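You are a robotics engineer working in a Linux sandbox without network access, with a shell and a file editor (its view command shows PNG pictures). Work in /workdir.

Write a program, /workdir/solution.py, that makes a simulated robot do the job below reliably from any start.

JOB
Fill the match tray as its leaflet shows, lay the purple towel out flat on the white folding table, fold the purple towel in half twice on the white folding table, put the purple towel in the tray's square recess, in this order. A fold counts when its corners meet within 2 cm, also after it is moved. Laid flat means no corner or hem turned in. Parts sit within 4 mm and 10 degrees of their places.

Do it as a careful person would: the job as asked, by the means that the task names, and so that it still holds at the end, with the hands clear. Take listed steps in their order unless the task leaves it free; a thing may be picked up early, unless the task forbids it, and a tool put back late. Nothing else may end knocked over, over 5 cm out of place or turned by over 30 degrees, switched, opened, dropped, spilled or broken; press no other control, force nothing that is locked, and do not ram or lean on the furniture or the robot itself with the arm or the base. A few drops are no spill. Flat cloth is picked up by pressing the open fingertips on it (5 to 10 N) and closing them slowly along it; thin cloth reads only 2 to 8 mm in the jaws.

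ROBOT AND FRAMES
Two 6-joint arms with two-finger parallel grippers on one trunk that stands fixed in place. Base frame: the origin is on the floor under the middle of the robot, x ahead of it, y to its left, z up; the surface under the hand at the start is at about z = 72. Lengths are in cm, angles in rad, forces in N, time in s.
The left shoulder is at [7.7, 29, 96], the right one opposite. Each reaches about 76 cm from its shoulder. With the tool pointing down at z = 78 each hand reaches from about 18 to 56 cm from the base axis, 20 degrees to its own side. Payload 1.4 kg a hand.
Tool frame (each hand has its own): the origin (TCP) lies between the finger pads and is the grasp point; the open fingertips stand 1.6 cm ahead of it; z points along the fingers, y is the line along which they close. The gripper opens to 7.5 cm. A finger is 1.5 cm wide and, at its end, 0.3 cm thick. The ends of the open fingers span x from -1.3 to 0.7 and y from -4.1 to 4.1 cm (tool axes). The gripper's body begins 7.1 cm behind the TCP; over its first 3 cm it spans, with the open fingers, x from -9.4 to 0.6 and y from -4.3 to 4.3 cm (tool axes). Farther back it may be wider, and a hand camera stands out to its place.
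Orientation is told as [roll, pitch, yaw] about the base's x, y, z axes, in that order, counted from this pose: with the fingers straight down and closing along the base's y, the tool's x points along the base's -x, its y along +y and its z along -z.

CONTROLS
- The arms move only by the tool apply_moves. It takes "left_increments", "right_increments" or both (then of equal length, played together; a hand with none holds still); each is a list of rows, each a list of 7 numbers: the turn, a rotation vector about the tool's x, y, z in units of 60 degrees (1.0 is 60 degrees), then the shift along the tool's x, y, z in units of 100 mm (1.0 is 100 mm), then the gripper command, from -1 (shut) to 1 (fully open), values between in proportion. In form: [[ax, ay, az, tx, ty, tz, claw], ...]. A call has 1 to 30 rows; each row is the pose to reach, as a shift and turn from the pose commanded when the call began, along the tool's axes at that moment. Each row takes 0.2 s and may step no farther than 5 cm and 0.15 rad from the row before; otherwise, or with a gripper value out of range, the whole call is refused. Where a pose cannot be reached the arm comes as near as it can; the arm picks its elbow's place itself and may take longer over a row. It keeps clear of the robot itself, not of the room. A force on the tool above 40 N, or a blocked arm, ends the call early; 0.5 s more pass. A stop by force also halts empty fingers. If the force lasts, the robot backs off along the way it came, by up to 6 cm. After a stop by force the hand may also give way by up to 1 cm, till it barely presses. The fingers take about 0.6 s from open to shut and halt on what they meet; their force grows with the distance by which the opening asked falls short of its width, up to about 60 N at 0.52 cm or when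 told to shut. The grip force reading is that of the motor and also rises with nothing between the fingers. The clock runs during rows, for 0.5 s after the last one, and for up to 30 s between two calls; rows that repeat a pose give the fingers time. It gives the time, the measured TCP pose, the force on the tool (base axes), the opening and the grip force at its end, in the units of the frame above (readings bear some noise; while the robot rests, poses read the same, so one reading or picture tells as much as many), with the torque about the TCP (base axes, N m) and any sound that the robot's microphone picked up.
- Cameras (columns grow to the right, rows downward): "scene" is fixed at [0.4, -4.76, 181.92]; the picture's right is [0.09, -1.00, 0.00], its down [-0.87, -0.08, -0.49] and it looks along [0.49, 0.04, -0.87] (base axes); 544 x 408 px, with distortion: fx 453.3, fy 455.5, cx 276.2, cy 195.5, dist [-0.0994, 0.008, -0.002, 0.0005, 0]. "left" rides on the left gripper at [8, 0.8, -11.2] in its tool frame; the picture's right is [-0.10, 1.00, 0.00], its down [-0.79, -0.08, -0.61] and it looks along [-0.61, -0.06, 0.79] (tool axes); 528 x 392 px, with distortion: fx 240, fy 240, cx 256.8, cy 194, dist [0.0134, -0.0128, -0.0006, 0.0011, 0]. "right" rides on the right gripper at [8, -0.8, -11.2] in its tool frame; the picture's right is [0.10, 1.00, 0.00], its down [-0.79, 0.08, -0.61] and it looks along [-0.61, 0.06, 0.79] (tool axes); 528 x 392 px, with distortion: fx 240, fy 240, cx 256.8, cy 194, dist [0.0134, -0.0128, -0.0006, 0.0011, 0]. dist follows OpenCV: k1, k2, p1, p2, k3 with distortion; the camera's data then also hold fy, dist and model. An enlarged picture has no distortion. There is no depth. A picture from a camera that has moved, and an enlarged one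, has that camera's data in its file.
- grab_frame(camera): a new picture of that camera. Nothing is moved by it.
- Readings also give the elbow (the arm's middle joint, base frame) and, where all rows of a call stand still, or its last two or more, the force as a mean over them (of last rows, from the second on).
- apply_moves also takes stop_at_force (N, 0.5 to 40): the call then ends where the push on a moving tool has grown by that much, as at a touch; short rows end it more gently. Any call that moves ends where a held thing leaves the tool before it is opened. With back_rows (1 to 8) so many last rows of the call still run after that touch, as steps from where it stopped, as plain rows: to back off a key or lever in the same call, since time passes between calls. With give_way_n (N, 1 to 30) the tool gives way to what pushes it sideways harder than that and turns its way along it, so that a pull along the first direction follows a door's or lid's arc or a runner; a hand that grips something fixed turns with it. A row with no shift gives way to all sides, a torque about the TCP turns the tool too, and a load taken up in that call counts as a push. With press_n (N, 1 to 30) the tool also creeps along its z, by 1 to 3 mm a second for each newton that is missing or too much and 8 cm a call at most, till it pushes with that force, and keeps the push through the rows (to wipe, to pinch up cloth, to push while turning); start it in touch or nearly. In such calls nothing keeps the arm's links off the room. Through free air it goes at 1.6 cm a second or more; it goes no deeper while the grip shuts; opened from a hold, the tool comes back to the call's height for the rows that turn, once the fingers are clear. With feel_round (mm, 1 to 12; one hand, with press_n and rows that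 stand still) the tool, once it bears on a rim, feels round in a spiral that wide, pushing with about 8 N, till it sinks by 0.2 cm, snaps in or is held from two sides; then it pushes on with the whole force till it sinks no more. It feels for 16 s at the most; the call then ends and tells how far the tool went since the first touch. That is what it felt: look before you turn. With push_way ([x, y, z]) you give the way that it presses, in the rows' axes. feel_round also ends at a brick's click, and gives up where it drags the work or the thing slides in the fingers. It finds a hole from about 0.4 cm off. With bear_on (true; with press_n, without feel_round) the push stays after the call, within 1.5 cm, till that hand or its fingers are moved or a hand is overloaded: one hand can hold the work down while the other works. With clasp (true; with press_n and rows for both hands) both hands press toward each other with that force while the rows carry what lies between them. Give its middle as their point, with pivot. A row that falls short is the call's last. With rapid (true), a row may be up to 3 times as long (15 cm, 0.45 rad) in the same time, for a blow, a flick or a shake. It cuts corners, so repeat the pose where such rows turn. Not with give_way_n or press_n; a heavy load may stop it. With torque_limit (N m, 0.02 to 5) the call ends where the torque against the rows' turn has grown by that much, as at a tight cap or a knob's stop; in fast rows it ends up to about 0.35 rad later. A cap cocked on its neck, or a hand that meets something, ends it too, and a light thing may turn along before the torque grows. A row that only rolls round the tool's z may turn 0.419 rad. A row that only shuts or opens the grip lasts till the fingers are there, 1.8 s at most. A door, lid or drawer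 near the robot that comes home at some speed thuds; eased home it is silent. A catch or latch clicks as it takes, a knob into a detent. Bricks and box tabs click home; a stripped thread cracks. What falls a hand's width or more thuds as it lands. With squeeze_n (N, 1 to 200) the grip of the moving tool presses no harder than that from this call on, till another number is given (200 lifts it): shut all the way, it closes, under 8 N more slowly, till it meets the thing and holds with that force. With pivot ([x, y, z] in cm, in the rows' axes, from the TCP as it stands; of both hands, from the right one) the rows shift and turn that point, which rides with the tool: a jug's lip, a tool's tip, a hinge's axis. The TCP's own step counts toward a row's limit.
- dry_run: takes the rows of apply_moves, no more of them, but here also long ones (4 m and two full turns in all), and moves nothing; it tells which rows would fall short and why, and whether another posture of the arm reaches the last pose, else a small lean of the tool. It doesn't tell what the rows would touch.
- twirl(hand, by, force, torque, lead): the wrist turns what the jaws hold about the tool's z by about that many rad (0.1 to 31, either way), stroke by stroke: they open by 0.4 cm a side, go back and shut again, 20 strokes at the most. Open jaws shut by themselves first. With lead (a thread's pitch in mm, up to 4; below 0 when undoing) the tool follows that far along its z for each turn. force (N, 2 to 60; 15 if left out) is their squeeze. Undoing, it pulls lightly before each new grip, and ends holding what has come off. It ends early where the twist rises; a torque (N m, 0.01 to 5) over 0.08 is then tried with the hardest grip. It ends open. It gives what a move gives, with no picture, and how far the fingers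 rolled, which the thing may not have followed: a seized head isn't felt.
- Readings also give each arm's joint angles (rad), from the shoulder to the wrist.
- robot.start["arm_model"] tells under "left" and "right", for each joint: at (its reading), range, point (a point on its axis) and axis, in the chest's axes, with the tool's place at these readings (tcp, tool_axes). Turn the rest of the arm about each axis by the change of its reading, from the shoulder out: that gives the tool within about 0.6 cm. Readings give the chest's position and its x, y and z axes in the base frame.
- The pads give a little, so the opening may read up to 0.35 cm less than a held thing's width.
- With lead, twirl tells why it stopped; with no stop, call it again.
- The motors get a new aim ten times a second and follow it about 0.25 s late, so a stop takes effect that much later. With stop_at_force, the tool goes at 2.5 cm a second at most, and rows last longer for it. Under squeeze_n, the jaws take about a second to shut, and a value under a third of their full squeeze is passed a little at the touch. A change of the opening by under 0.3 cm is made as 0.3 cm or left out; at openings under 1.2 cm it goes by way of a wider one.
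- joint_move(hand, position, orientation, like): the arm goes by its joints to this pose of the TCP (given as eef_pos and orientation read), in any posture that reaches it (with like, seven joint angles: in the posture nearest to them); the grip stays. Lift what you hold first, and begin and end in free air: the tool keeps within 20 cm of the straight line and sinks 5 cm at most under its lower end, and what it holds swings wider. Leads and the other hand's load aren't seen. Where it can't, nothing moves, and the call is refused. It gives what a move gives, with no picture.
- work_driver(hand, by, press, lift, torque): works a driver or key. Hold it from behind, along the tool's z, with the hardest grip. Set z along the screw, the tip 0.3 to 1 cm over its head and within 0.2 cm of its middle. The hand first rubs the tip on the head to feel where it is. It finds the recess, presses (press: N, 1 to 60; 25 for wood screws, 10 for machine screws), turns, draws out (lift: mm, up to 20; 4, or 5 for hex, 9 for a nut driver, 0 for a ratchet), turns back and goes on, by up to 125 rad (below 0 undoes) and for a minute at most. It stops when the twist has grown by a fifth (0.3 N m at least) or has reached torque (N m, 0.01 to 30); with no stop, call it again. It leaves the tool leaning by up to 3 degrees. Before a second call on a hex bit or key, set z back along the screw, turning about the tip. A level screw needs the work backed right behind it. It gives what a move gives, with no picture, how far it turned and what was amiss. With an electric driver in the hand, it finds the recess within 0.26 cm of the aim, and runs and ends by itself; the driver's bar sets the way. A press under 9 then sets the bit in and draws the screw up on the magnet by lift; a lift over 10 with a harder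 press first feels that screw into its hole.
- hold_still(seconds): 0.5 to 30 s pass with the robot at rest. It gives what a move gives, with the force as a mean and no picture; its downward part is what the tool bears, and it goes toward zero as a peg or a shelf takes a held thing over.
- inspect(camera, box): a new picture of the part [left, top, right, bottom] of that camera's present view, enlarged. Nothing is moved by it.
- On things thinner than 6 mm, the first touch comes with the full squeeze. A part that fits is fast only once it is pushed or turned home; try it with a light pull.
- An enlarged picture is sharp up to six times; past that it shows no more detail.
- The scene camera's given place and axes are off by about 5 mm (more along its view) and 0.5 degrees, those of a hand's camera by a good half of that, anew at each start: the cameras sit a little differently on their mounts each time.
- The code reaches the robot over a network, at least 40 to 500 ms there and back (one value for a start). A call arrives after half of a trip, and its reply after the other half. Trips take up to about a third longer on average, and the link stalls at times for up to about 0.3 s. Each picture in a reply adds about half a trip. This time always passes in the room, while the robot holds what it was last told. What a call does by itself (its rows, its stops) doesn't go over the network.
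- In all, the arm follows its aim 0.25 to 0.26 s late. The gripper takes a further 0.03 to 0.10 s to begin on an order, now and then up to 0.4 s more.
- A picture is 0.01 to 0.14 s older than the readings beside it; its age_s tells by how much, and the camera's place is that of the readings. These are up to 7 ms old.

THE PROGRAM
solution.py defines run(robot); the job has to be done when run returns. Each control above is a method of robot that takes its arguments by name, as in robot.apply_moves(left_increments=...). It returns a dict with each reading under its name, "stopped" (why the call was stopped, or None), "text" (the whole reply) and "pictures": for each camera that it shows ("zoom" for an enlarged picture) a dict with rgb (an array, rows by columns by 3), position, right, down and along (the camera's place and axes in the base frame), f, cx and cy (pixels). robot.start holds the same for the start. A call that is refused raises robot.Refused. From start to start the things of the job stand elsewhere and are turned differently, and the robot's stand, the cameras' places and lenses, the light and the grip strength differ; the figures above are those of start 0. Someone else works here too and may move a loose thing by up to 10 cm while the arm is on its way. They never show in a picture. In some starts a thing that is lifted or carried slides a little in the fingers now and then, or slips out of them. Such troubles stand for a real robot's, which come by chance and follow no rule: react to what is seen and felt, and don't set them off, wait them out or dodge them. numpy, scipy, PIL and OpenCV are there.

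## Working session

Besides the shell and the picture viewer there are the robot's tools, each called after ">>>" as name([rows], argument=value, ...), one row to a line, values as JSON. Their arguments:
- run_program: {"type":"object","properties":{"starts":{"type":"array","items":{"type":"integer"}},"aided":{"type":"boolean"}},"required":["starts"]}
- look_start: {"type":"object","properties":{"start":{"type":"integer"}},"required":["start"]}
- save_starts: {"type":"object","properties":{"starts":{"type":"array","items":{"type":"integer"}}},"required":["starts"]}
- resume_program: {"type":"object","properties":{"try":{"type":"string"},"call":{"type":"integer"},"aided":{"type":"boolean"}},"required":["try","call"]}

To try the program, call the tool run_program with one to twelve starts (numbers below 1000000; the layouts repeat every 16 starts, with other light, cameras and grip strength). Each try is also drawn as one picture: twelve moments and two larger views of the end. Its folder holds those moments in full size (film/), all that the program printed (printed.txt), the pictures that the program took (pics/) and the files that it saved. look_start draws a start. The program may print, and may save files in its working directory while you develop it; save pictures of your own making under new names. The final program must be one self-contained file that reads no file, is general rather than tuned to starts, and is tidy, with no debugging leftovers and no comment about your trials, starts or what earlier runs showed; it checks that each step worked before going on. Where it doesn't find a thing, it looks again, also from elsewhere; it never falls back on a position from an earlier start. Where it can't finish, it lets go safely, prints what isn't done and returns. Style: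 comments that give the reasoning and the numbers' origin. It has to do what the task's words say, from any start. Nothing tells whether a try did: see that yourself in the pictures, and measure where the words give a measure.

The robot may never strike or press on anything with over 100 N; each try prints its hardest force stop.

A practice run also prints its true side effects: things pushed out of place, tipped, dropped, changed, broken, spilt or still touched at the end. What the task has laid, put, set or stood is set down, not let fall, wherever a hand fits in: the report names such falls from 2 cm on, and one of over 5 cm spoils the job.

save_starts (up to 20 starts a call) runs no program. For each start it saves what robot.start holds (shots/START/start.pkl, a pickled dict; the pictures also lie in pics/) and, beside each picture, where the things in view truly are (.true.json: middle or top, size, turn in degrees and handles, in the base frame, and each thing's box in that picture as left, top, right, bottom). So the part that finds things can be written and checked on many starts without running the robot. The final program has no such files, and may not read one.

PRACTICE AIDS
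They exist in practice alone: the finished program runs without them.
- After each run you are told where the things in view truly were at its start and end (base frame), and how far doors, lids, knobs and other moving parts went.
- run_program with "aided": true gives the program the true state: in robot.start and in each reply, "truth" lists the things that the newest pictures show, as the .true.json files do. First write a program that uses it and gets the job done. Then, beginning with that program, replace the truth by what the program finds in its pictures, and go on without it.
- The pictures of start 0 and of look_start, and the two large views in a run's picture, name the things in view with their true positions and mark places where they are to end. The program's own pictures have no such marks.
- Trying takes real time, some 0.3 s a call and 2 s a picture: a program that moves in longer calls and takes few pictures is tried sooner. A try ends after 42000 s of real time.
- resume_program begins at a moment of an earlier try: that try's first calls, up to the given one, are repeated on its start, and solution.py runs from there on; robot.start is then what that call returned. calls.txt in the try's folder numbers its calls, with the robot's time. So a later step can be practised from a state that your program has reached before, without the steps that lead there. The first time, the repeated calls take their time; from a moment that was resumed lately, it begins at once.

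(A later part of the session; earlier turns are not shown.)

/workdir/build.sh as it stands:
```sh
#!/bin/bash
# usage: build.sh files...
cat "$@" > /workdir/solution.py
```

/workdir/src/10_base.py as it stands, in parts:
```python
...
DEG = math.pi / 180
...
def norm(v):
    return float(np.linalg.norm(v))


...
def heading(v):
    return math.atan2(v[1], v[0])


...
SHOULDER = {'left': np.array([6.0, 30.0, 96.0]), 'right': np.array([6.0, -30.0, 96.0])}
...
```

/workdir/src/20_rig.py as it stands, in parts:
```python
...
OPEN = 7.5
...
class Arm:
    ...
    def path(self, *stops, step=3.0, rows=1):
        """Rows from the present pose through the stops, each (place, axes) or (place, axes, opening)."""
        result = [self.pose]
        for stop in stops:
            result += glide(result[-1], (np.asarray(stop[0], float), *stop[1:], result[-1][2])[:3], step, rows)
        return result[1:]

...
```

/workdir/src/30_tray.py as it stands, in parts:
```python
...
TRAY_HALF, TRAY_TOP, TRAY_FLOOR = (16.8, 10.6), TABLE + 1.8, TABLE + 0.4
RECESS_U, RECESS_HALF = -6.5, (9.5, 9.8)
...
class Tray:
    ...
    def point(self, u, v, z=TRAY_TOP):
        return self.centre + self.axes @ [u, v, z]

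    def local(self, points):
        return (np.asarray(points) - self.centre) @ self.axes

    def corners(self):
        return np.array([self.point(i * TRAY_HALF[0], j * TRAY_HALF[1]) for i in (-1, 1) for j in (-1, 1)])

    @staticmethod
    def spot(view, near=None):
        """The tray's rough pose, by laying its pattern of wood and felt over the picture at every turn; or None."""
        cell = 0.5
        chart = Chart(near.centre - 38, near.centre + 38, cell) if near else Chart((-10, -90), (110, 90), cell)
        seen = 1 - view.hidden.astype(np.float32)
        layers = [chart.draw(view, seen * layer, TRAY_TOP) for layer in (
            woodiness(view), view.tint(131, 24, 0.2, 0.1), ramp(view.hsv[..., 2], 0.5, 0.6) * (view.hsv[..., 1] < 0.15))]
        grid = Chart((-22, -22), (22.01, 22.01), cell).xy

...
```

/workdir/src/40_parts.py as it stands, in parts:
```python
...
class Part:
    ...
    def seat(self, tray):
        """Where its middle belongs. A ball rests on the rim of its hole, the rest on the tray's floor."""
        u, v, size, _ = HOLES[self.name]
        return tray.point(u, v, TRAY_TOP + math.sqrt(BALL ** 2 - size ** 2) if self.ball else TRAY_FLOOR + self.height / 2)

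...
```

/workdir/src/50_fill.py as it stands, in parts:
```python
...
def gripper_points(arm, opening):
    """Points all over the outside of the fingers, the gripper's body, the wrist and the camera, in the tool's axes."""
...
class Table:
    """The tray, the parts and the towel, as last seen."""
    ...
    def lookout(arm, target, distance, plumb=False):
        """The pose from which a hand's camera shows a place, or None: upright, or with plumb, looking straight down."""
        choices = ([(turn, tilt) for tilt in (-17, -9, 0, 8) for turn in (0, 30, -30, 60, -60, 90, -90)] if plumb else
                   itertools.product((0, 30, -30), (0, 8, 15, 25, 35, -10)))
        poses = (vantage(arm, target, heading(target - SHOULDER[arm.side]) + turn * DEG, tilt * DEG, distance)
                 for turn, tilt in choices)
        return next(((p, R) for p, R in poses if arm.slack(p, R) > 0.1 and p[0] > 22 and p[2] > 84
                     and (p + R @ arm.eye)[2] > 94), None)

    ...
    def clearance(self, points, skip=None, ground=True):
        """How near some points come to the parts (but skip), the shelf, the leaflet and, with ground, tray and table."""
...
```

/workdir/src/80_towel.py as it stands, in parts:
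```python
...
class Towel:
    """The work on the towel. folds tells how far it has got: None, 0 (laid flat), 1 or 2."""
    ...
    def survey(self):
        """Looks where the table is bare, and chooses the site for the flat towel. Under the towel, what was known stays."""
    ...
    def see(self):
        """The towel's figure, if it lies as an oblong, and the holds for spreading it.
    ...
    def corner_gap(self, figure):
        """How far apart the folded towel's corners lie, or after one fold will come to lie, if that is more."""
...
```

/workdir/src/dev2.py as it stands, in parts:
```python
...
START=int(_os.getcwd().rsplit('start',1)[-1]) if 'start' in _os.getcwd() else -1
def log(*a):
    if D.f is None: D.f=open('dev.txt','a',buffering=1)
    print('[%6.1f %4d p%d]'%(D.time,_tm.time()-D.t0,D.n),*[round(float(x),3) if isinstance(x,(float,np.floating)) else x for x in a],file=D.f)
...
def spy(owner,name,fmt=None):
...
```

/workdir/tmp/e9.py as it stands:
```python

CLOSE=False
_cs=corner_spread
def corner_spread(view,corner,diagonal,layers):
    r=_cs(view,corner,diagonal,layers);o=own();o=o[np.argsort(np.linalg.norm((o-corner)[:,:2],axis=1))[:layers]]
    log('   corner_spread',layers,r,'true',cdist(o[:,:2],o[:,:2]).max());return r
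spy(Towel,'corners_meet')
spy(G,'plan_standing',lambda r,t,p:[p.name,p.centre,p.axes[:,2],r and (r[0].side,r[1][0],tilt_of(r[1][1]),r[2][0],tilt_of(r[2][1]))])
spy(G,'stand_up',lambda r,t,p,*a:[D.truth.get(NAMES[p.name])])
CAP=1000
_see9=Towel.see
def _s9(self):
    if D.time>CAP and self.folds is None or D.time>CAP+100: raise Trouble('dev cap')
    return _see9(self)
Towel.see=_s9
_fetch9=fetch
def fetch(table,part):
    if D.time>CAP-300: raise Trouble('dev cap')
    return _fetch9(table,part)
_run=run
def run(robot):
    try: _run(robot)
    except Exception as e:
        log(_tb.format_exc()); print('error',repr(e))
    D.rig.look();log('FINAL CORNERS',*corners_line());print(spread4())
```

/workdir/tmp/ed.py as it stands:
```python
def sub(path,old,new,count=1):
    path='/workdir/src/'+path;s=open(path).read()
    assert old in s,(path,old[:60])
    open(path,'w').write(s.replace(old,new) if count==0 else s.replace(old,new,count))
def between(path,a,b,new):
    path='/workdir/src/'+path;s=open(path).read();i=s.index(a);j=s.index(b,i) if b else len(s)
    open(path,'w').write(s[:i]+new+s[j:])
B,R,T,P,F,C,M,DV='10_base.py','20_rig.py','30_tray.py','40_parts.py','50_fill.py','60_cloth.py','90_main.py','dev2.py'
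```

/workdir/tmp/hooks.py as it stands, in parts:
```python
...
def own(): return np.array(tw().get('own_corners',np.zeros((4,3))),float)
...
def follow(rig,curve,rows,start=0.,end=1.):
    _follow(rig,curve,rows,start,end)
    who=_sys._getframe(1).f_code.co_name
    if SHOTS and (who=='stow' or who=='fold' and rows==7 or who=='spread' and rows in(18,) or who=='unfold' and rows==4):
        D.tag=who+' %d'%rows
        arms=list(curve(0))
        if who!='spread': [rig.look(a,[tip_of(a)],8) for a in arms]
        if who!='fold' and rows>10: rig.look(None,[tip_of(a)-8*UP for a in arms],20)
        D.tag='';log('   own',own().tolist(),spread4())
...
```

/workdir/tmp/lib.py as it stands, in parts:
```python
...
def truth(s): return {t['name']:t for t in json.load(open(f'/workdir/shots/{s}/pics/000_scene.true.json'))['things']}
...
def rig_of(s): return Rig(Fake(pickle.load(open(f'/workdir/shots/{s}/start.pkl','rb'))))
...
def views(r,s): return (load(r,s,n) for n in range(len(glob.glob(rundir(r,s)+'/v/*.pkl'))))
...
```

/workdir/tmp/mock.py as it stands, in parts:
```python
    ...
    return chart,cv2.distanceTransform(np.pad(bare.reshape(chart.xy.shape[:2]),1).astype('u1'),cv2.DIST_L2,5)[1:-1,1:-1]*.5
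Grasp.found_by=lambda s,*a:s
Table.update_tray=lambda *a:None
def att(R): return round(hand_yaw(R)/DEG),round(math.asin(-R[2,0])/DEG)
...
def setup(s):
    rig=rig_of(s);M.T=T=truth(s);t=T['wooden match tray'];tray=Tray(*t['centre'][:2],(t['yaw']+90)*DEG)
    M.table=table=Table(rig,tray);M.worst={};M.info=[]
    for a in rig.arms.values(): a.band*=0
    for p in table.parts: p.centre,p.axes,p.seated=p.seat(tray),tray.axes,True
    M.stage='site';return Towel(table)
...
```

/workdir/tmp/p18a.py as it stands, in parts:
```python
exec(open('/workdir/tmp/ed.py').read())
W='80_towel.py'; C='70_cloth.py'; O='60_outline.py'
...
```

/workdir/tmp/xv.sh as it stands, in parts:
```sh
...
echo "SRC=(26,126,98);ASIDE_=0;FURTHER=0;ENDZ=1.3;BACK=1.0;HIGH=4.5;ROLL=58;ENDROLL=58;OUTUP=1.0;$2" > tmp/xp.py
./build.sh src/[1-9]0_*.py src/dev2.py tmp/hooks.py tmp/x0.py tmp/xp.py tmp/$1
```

```bash
cd /workdir && sed -i 's/^Grasp.found_by=lambda s,\*a:s/Grasp.found_by=lambda s,*a:s;READS={1:(0,2),2:(0,2)}/' tmp/mock.py && (timeout 500 python3 tmp/mock.py "[0,1,3,4,5,6,7]" > tmp/o1 2>&1 & timeout 500 python3 tmp/mock.py "range(8,16)" > tmp/o2 2>&1; wait; cat tmp/o1 tmp/o2 | cut -c1-230)
```

```text
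0 tray [ 39.5 -29.9] 0 site [41. 15.] -8 [True, [[22, 0, None], [14, 0, 0], [16, 0, None]], True] 5s ['STOW tilt 0 u -2.9'] [0.27 2.72 9.  ]
1 tray [ 39.5 -34.9] 0 site [40.  9.] 0 [True, [[11, 0, None], [10, 0, 0], [20, 0, None]], True] 6s ['STOW tilt 0 u -2.9'] [0.26 3.05 9.  ]
3 tray [ 34.5 -19.9] 0 site [41. 25.] -8 [True, [[16, 0, None], [6, 0, 0], [12, 0, 0]], True] 5s ['STOW tilt -4 u -1.0'] [0.3  0.76 9.  ]
4 tray [ 39.5 -29.9] 0 site [41. 15.] -8 [True, [[15, 0, None], [12, 0, 0], [18, 0, None]], True] 4s ['STOW tilt 0 u -2.9'] [0.27 2.72 9.  ]
5 tray [ 34.5 -34.9] 0 site [40. 10.] 0 [True, [[56, 0, None], [48, 0, 0], [38, 0, None]], True] 5s ['STOW tilt -4 u -1.0'] [0.31 0.76 9.  ]
6 tray [ 39.5 -29.9] 0 site [41. 15.] -8 [True, [[17, 0, None], [13, 0, 0], [18, 0, None]], True] 5s ['STOW tilt 0 u -2.9'] [0.27 2.72 9.  ]
7 tray [ 34.5 -34.9] 0 site [40. 10.] 0 [True, [[18, 0, None], [14, 0, 0], [18, 0, None]], True] 6s ['STOW tilt -4 u -1.0'] [0.32 0.76 9.  ]
8 tray [ 34.5 -34.9] 0 site [40. 10.] 0 [True, [[53, 0, None], [45, 0, 0], [35, 0, None]], True] 7s ['STOW tilt -4 u -1.0'] [0.31 0.76 9.  ]
9 tray [ 39.5 -29.9] 0 site [43. 17.] -16 [True, [[57, 0, None], [50, 0, 0], [38, 0, None]], True] 4s ['STOW tilt 0 u -3.0'] [0.27 3.05 9.  ]
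10 tray [ 39.5 -29.9] 0 site [41. 14.] -8 [True, [[13, 0, None], [8, 0, 0], [14, 0, None]], True] 5s ['STOW tilt 0 u -2.9'] [0.27 2.71 9.  ]
11 tray [ 34.5 -19.9] 0 site [41. 24.] -8 [True, [[50, 0, None], [42, 0, 0], [31, 0, 0]], True] 4s ['STOW tilt -4 u -1.0'] [0.3  0.76 9.  ]
12 tray [ 34.5 -39.9] 0 site [40.  6.] 0 [True, [[12, 0, None], [13, 0, 0], [22, 0, None]], True] 6s ['STOW tilt 0 u -2.9'] [0.3  0.46 9.  ]
13 tray [ 39.5 -29.9] 0 site [41. 15.] -8 [True, [[11, 0, None], [8, 0, 0], [15, 0, None]], True] 5s ['STOW tilt 0 u -2.9'] [0.27 2.72 9.  ]
14 tray [ 39.5 -29.9] 0 site [41. 15.] -8 [True, [[13, 0, None], [9, 0, 0], [19, 0, None]], True] 4s ['STOW tilt 0 u -2.9'] [0.27 2.72 9.  ]
15 tray [ 39.5 -34.9] 0 site [40.  8.] 0 [True, [[8, 0, None], [8, 0, 0], [19, 0, None]], True] 5s ['STOW tilt 0 u -2.9'] [0.26 3.05 9.  ]
```

```bash
cd /workdir && python3 - <<'E'
s=open('tmp/hooks.py').read()
a=s.index('_cs=corner_spread');b=s.index("spy(G,'plan_standing'")
s=s[:a]+'''_cs=stack_corners
def stack_corners(view,corner,diagonal,layers):
    r=_cs(view,corner,diagonal,layers);o=own();o=o[np.argsort(np.linalg.norm((o-corner)[:,:2],axis=1))[:layers]];o=o[np.argsort(-o[:,2])]
    log('   corner_spread',layers,r if r is None else cdist(r,r).max(),'true',cdist(o[:,:2],o[:,:2]).max(),'step',r is not None and max(r[0]-r,key=norm)[:2],(o[0]-o[-1])[:2]);return r
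spy(Towel,'corner_gap');spy(Towel,'survey')
spy(Towel,'unfold',lambda r,s,f,n,stowed=False:[r,n,stowed])
spy(Grasp,'mended',lambda r,s,gap:[s.layers,s.taken,gap,'roll',s.roll,r.roll] if r else [][0])
'''+s[b:]
s=s.replace(" or who=='spread' and rows in(18,)","")
open('tmp/hooks.py','w').write(s)
E
cat > tmp/v1.py <<'E'
ORDER=(144,147,148,149,150,152,154,156,157,158,159,160)
K=ORDER.index(START) if START in ORDER else 0
GATHER,DRAG=(0.0,0.8)[K%2],(2.0,3.2)[K//2%2]
CAP=900
_init8=Towel.__init__
def _i8(self,table):
    log('VARIANT',GATHER,DRAG);_init8(self,table)
Towel.__init__=_i8
E
cat > tmp/q9.py <<'E'
exec(open('/workdir/tmp/mock.py').read().split("if __name__")[0])
for s in (0,3,5,12,15):
    tw=setup(s);T=tw.table;out=[]
    for k in (tw.site.corners[-1,1],tw.site.corners[-1,-1],tw.site.corners[-1,1]-[4,0,0],T.tray.point(RECESS_U-6.5,6.5,TRAY_FLOOR),T.tray.point(RECESS_U-8.5,6.5,TRAY_FLOOR)):
        arm=min(T.rig.arms.values(),key=lambda a:norm(k-SHOULDER[a.side]));p,R=T.lookout(arm,k,27,True)
        out.append((att(R),round(p[0]),round(float(T.clearance(p+gripper_points(arm,7.5)@R.T)),1)))
    print(s,out)
E
python3 tmp/q9.py; ./build.sh src/[1-9]0_*.py src/dev2.py tmp/hooks.py tmp/e9.py tmp/v1.py && cd /tmp && python3 -c "
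import sys;sys.path.insert(0,'/workdir');import solution;print(solution.GATHER,solution.DRAG,solution.CAP)"
```

```text
0 [((-1, -17), 34, 12.1), ((-22, -17), 30, 10.9), ((-1, -17), 30, 12.1), ((18, -17), 30, 10.4), ((20, -17), 28, 9.3)]
3 [((22, -17), 34, 12.2), ((-38, -17), 29, 9.3), ((26, -17), 30, 10.8), ((47, -17), 24, 3.6), ((21, -17), 23, 4.2)]
5 [((-19, -17), 31, 11.9), ((-248, -17), 25, 0.0), ((-23, -17), 27, 7.5), ((6, -17), 26, 7.7), ((7, -17), 24, 5.6)]
12 [((-28, -17), 31, 11.0), ((48, -17), 30, 9.1), ((-33, -17), 26, 6.5), ((-12, -17), 26, 7.4), ((-14, -17), 24, 5.3)]
15 [((-23, -17), 31, 11.5), ((80, -17), 27, 5.2), ((-28, -17), 27, 7.0), ((4, -17), 31, 10.7), ((5, -17), 29, 10.7)]
Traceback (most recent call last):
  File "<stdin>", line 2, in <module>
ValueError: substring not found
Traceback (most recent call last):
  File "<string>", line 2, in <module>
    import sys;sys.path.insert(0,'/workdir');import solution;print(solution.GATHER,solution.DRAG,solution.CAP)
                                             ^^^^^^^^^^^^^^^
  File "/workdir/solution.py", line 2884, in <module>
    _cs=corner_spread
        ^^^^^^^^^^^^^
NameError: name 'corner_spread' is not defined
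```

```bash
cd /workdir && python3 - <<'E'
exec(open('/workdir/tmp/ed.py').read())
sub(F,"    @staticmethod\n    def lookout(arm, target","    def lookout(self, arm, target")
sub(F,"""                     and (p + R @ arm.eye)[2] > 94), None)""","""                     and (p + R @ arm.eye)[2] > 94 and self.clearance(p + gripper_points(arm, OPEN) @ R.T) > 3), None)""")
s=open('tmp/hooks.py').read()
a=s.index('_cs=corner_spread')
s=s[:a]+'''_cs=stack_corners
def stack_corners(view,corner,diagonal,layers):
    r=_cs(view,corner,diagonal,layers);o=own();o=o[np.argsort(np.linalg.norm((o-corner)[:,:2],axis=1))[:layers]];o=o[np.argsort(-o[:,2])]
    log('   corner_spread',layers,r if r is None else cdist(r,r).max(),'true',cdist(o[:,:2],o[:,:2]).max(),'step',r is not None and max(r[0]-r,key=norm)[:2],(o[0]-o[-1])[:2]);return r
spy(Towel,'corner_gap');spy(Towel,'survey')
spy(Towel,'unfold',lambda r,s,f,n,stowed=False:[r,n,stowed])
spy(Grasp,'mended',lambda r,s,gap:[s.layers,s.taken,gap,'roll',s.roll,r.roll] if r else [][0])
'''
s=s.replace(" or who=='spread' and rows in(18,)","")
open('tmp/hooks.py','w').write(s)
E
grep -n "lookout" src/[1-9]0*; head -3 tmp/e9.py; python3 tmp/q9.py; ./build.sh src/[1-9]0_*.py src/dev2.py tmp/hooks.py tmp/e9.py tmp/v1.py && cd /tmp && python3 -c "
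import sys;sys.path.insert(0,'/workdir');import solution;print(solution.GATHER,solution.DRAG,solution.CAP)"; cd /workdir;timeout 100 python3 tmp/mock.py "[5,12]" | cut -c1-200
```

```text
src/50_fill.py:95:    def lookout(self, arm, target, distance, plumb=False):
src/50_fill.py:107:            pose = self.lookout(arm, target, distance, plumb)
src/80_towel.py:414:        pose = table.lookout(arm, table.tray.point(0, 0), 34)

CLOSE=False
_cs=corner_spread
0 [((-1, -17), 34, 12.1), ((-22, -17), 30, 10.9), ((-1, -17), 30, 12.1), ((18, -17), 30, 10.4), ((20, -17), 28, 9.3)]
3 [((22, -17), 34, 12.2), ((-38, -17), 29, 9.3), ((26, -17), 30, 10.8), ((47, -17), 24, 3.6), ((21, -17), 23, 4.2)]
5 [((-19, -17), 31, 11.9), ((-8, -17), 32, 12.0), ((-23, -17), 27, 7.5), ((6, -17), 26, 7.7), ((7, -17), 24, 5.6)]
12 [((-28, -17), 31, 11.0), ((48, -17), 30, 9.1), ((-33, -17), 26, 6.5), ((-12, -17), 26, 7.4), ((-14, -17), 24, 5.3)]
15 [((-23, -17), 31, 11.5), ((80, -17), 27, 5.2), ((-28, -17), 27, 7.0), ((4, -17), 31, 10.7), ((5, -17), 29, 10.7)]
5 tray [ 34.5 -34.9] 0 site [40. 10.] 0 [True, [[56, 0, None], [48, 0, 0], [38, 0, None]], True] 6s ['STOW tilt -4 u -1.0'] [0.31 0.76 9.  ]
12 tray [ 34.5 -39.9] 0 site [40.  6.] 0 [True, [[12, 0, None], [13, 0, 0], [22, 0, None]], True] 6s ['STOW tilt 0 u -2.9'] [0.3  0.46 9.  ]Traceback (most recent call last):
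  File "<stdin>", line 5, in <module>
ValueError: substring not found
Traceback (most recent call last):
  File "<string>", line 2, in <module>
    import sys;sys.path.insert(0,'/workdir');import solution;print(solution.GATHER,solution.DRAG,solution.CAP)
                                             ^^^^^^^^^^^^^^^
  File "/workdir/solution.py", line 2883, in <module>
    _cs=corner_spread
        ^^^^^^^^^^^^^
NameError: name 'corner_spread' is not defined
```

```bash
cd /workdir && python3 - <<'E'
s=open('tmp/e9.py').read()
a=s.index('_cs=corner_spread');b=s.index("spy(G,'plan_standing'")
s=s[:a]+'''_cs=stack_corners
def stack_corners(view,corner,diagonal,layers):
    r=_cs(view,corner,diagonal,layers);o=own();o=o[np.argsort(np.linalg.norm((o-corner)[:,:2],axis=1))[:layers]];o=o[np.argsort(-o[:,2])]
    log('   corner_spread',layers,r if r is None else cdist(r,r).max(),'true',cdist(o[:,:2],o[:,:2]).max(),'step',r is not None and max(r[0]-r,key=norm)[:2],(o[0]-o[-1])[:2]);return r
spy(Towel,'corner_gap');spy(Towel,'survey')
spy(Towel,'unfold',lambda r,s,f,n,stowed=False:[r,n,stowed])
spy(Grasp,'mended',lambda r,s,gap:[s.layers,s.taken,gap,'roll',s.roll,r.roll] if r else [][0])
'''+s[b:]
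open('tmp/e9.py','w').write(s)
s=open('tmp/hooks.py').read().replace(" or who=='spread' and rows in(18,)","")
open('tmp/hooks.py','w').write(s)
E
./build.sh src/[1-9]0_*.py src/dev2.py tmp/hooks.py tmp/e9.py tmp/v1.py && cd /tmp && python3 -c "
import sys;sys.path.insert(0,'/workdir');import solution;print(solution.GATHER,solution.DRAG,solution.CAP)"; cd /workdir
cat > tmp/q10.py <<'E'
# offline test of see(), survey() and corner_gap() on logged pictures
exec(open('/workdir/tmp/lib.py').read())
V=[v for v in views(43,137)]
def tw_of(vs):
    rig=rig_of(137%16);t=V[-1].truth['wooden match tray'];tray=Tray(*t['centre'][:2],(t['yaw']+90)*DEG);table=Table(rig,tray)
    for p in table.parts: p.centre,p.axes,p.seated=p.seat(tray),tray.axes,True
    it=iter(vs);rig.look=lambda *a,**k:next(it);rig.park=lambda *a,**k:None;rig.go=lambda *a,**k:None
    w=Towel.__new__(Towel);w.table,w.rig=table,rig;w.hands=dict(zip(rig.arms.values(),(1,-1)));w.tried=[];w.folds=None;w.middle=np.array([40,20,72.]);w.bare=1.0;return w
print([(v.n,v.cam[0],v.tag[:6]) for v in V if v.n>48])
i=[v.n for v in V if v.tag=='__init__'][0]
w=tw_of([V[i-1],V[i-1],V[i]]*2);w.survey();print(w.site.middle,heading(w.site.ahead)/DEG);w.survey();print(w.site.middle)
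for n in [v.n for v in V if v.tag=='see' and V[v.n-1].tag!='see' and v.n<101]:
    w=tw_of(V[n:]);w.folds=1 if n>98 else None;t0=time.time();f,h=w.see();print(n,f and (f.depths,f.widths),len(h),time.time()-t0)
w=tw_of([V[102],V[104]]);w.folds=1;print(w.corner_gap(f))
E
timeout 300 python3 tmp/q10.py
```

```text
0.0 2.0 900
[(49, 'r', 'sight_'), (50, 'r', 'carry_'), (51, 'r', 'close_'), (52, 'r', 'close_'), (53, 'r', 'update'), (54, 'r', 'sight_'), (55, 'r', 'carry_'), (56, 'l', 'views_'), (57, 's', '__init'), (58, 's', 'see'), (59, 's', 'see'), (60, 'r', 'views_'), (61, 'l', 'views_'), (62, 'l', 'found_'), (63, 's', 'spread'), (64, 's', 'see'), (65, 's', 'see'), (66, 'l', 'views_'), (67, 'r', 'views_'), (68, 'l', 'found_'), (69, 'r', 'found_'), (70, 'r', 'found_'), (71, 's', 'see'), (72, 's', 'see'), (73, 'l', 'views_'), (74, 'r', 'views_'), (75, 'l', 'found_'), (76, 's', 'spread'), (77, 's', 'see'), (78, 's', 'see'), (79, 'l', 'views_'), (80, 'r', 'views_'), (81, 'l', 'found_'), (82, 'r', 'found_'), (83, 's', 'spread'), (84, 's', 'see'), (85, 's', 'see'), (86, 'l', 'views_'), (87, 'r', 'views_'), (88, 'l', 'found_'), (89, 'r', 'found_'), (90, 's', 'spread'), (91, 's', 'see'), (92, 's', 'see'), (93, 'l', 'found_'), (94, 'r', 'found_'), (95, 'l', 'found_'), (96, 'r', 'found_'), (97, 'l', 'fold 7'), (98, 'r', 'fold 7'), (99, 's', 'see'), (100, 's', 'see'), (101, 's', 'corner'), (102, 'l', 'views_'), (103, 's', 'corner'), (104, 'l', 'views_'), (105, 'l', 'found_'), (106, 'l', 'found_'), (107, 'l', 'fold 7'), (108, 's', 'see'), (109, 's', 'see'), (110, 's', 'corner'), (111, 'l', 'views_'), (112, 'l', 'found_'), (113, 's', 'spread'), (114, 's', 'see'), (115, 's', 'see'), (116, 'l', 'views_'), (117, 'r', 'views_'), (118, 'l', 'found_'), (119, 's', 'spread'), (120, 's', 'see'),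 (121, 's', 'see'), (122, 'l', 'views_'), (123, 'r', 'found_'), (124, 's', 'spread'), (125, 's', 'see'), (126, 's', 'see'), (127, 'l', 'views_'), (128, 'r', 'views_'), (129, 'l', 'found_'), (130, 'r', 'found_'), (131, 'l', 'found_'), (132, 's', 'spread'), (133, 's', 'see'), (134, 's', 'see'), (135, 'l', 'found_'), (136, 'r', 'found_'), (137, 's', 'spread'), (138, 's', 'run')]
[41. 17. 72.] -7.999999999999998
[41. 17. 72.]
58 None 126 1.5616273880004883
64 None 68 1.5556235313415527
71 None 53 1.6343779563903809
77 None 41 1.544060230255127
84 None 70 1.5184364318847656
91 ([25.39346948857451, 25.356770518431084], [25.2757309387123, 25.71924446430983]) 32 0.3341341018676758
99 ([12.747521492571407, 12.623061422272118], [27.11885089248108, 25.152939812332377]) 35 0.49170970916748047
2 corners of the towel lie within 0.4 cm.
2 corners of the towel lie within 1.2 cm.
1.276522815098049
```

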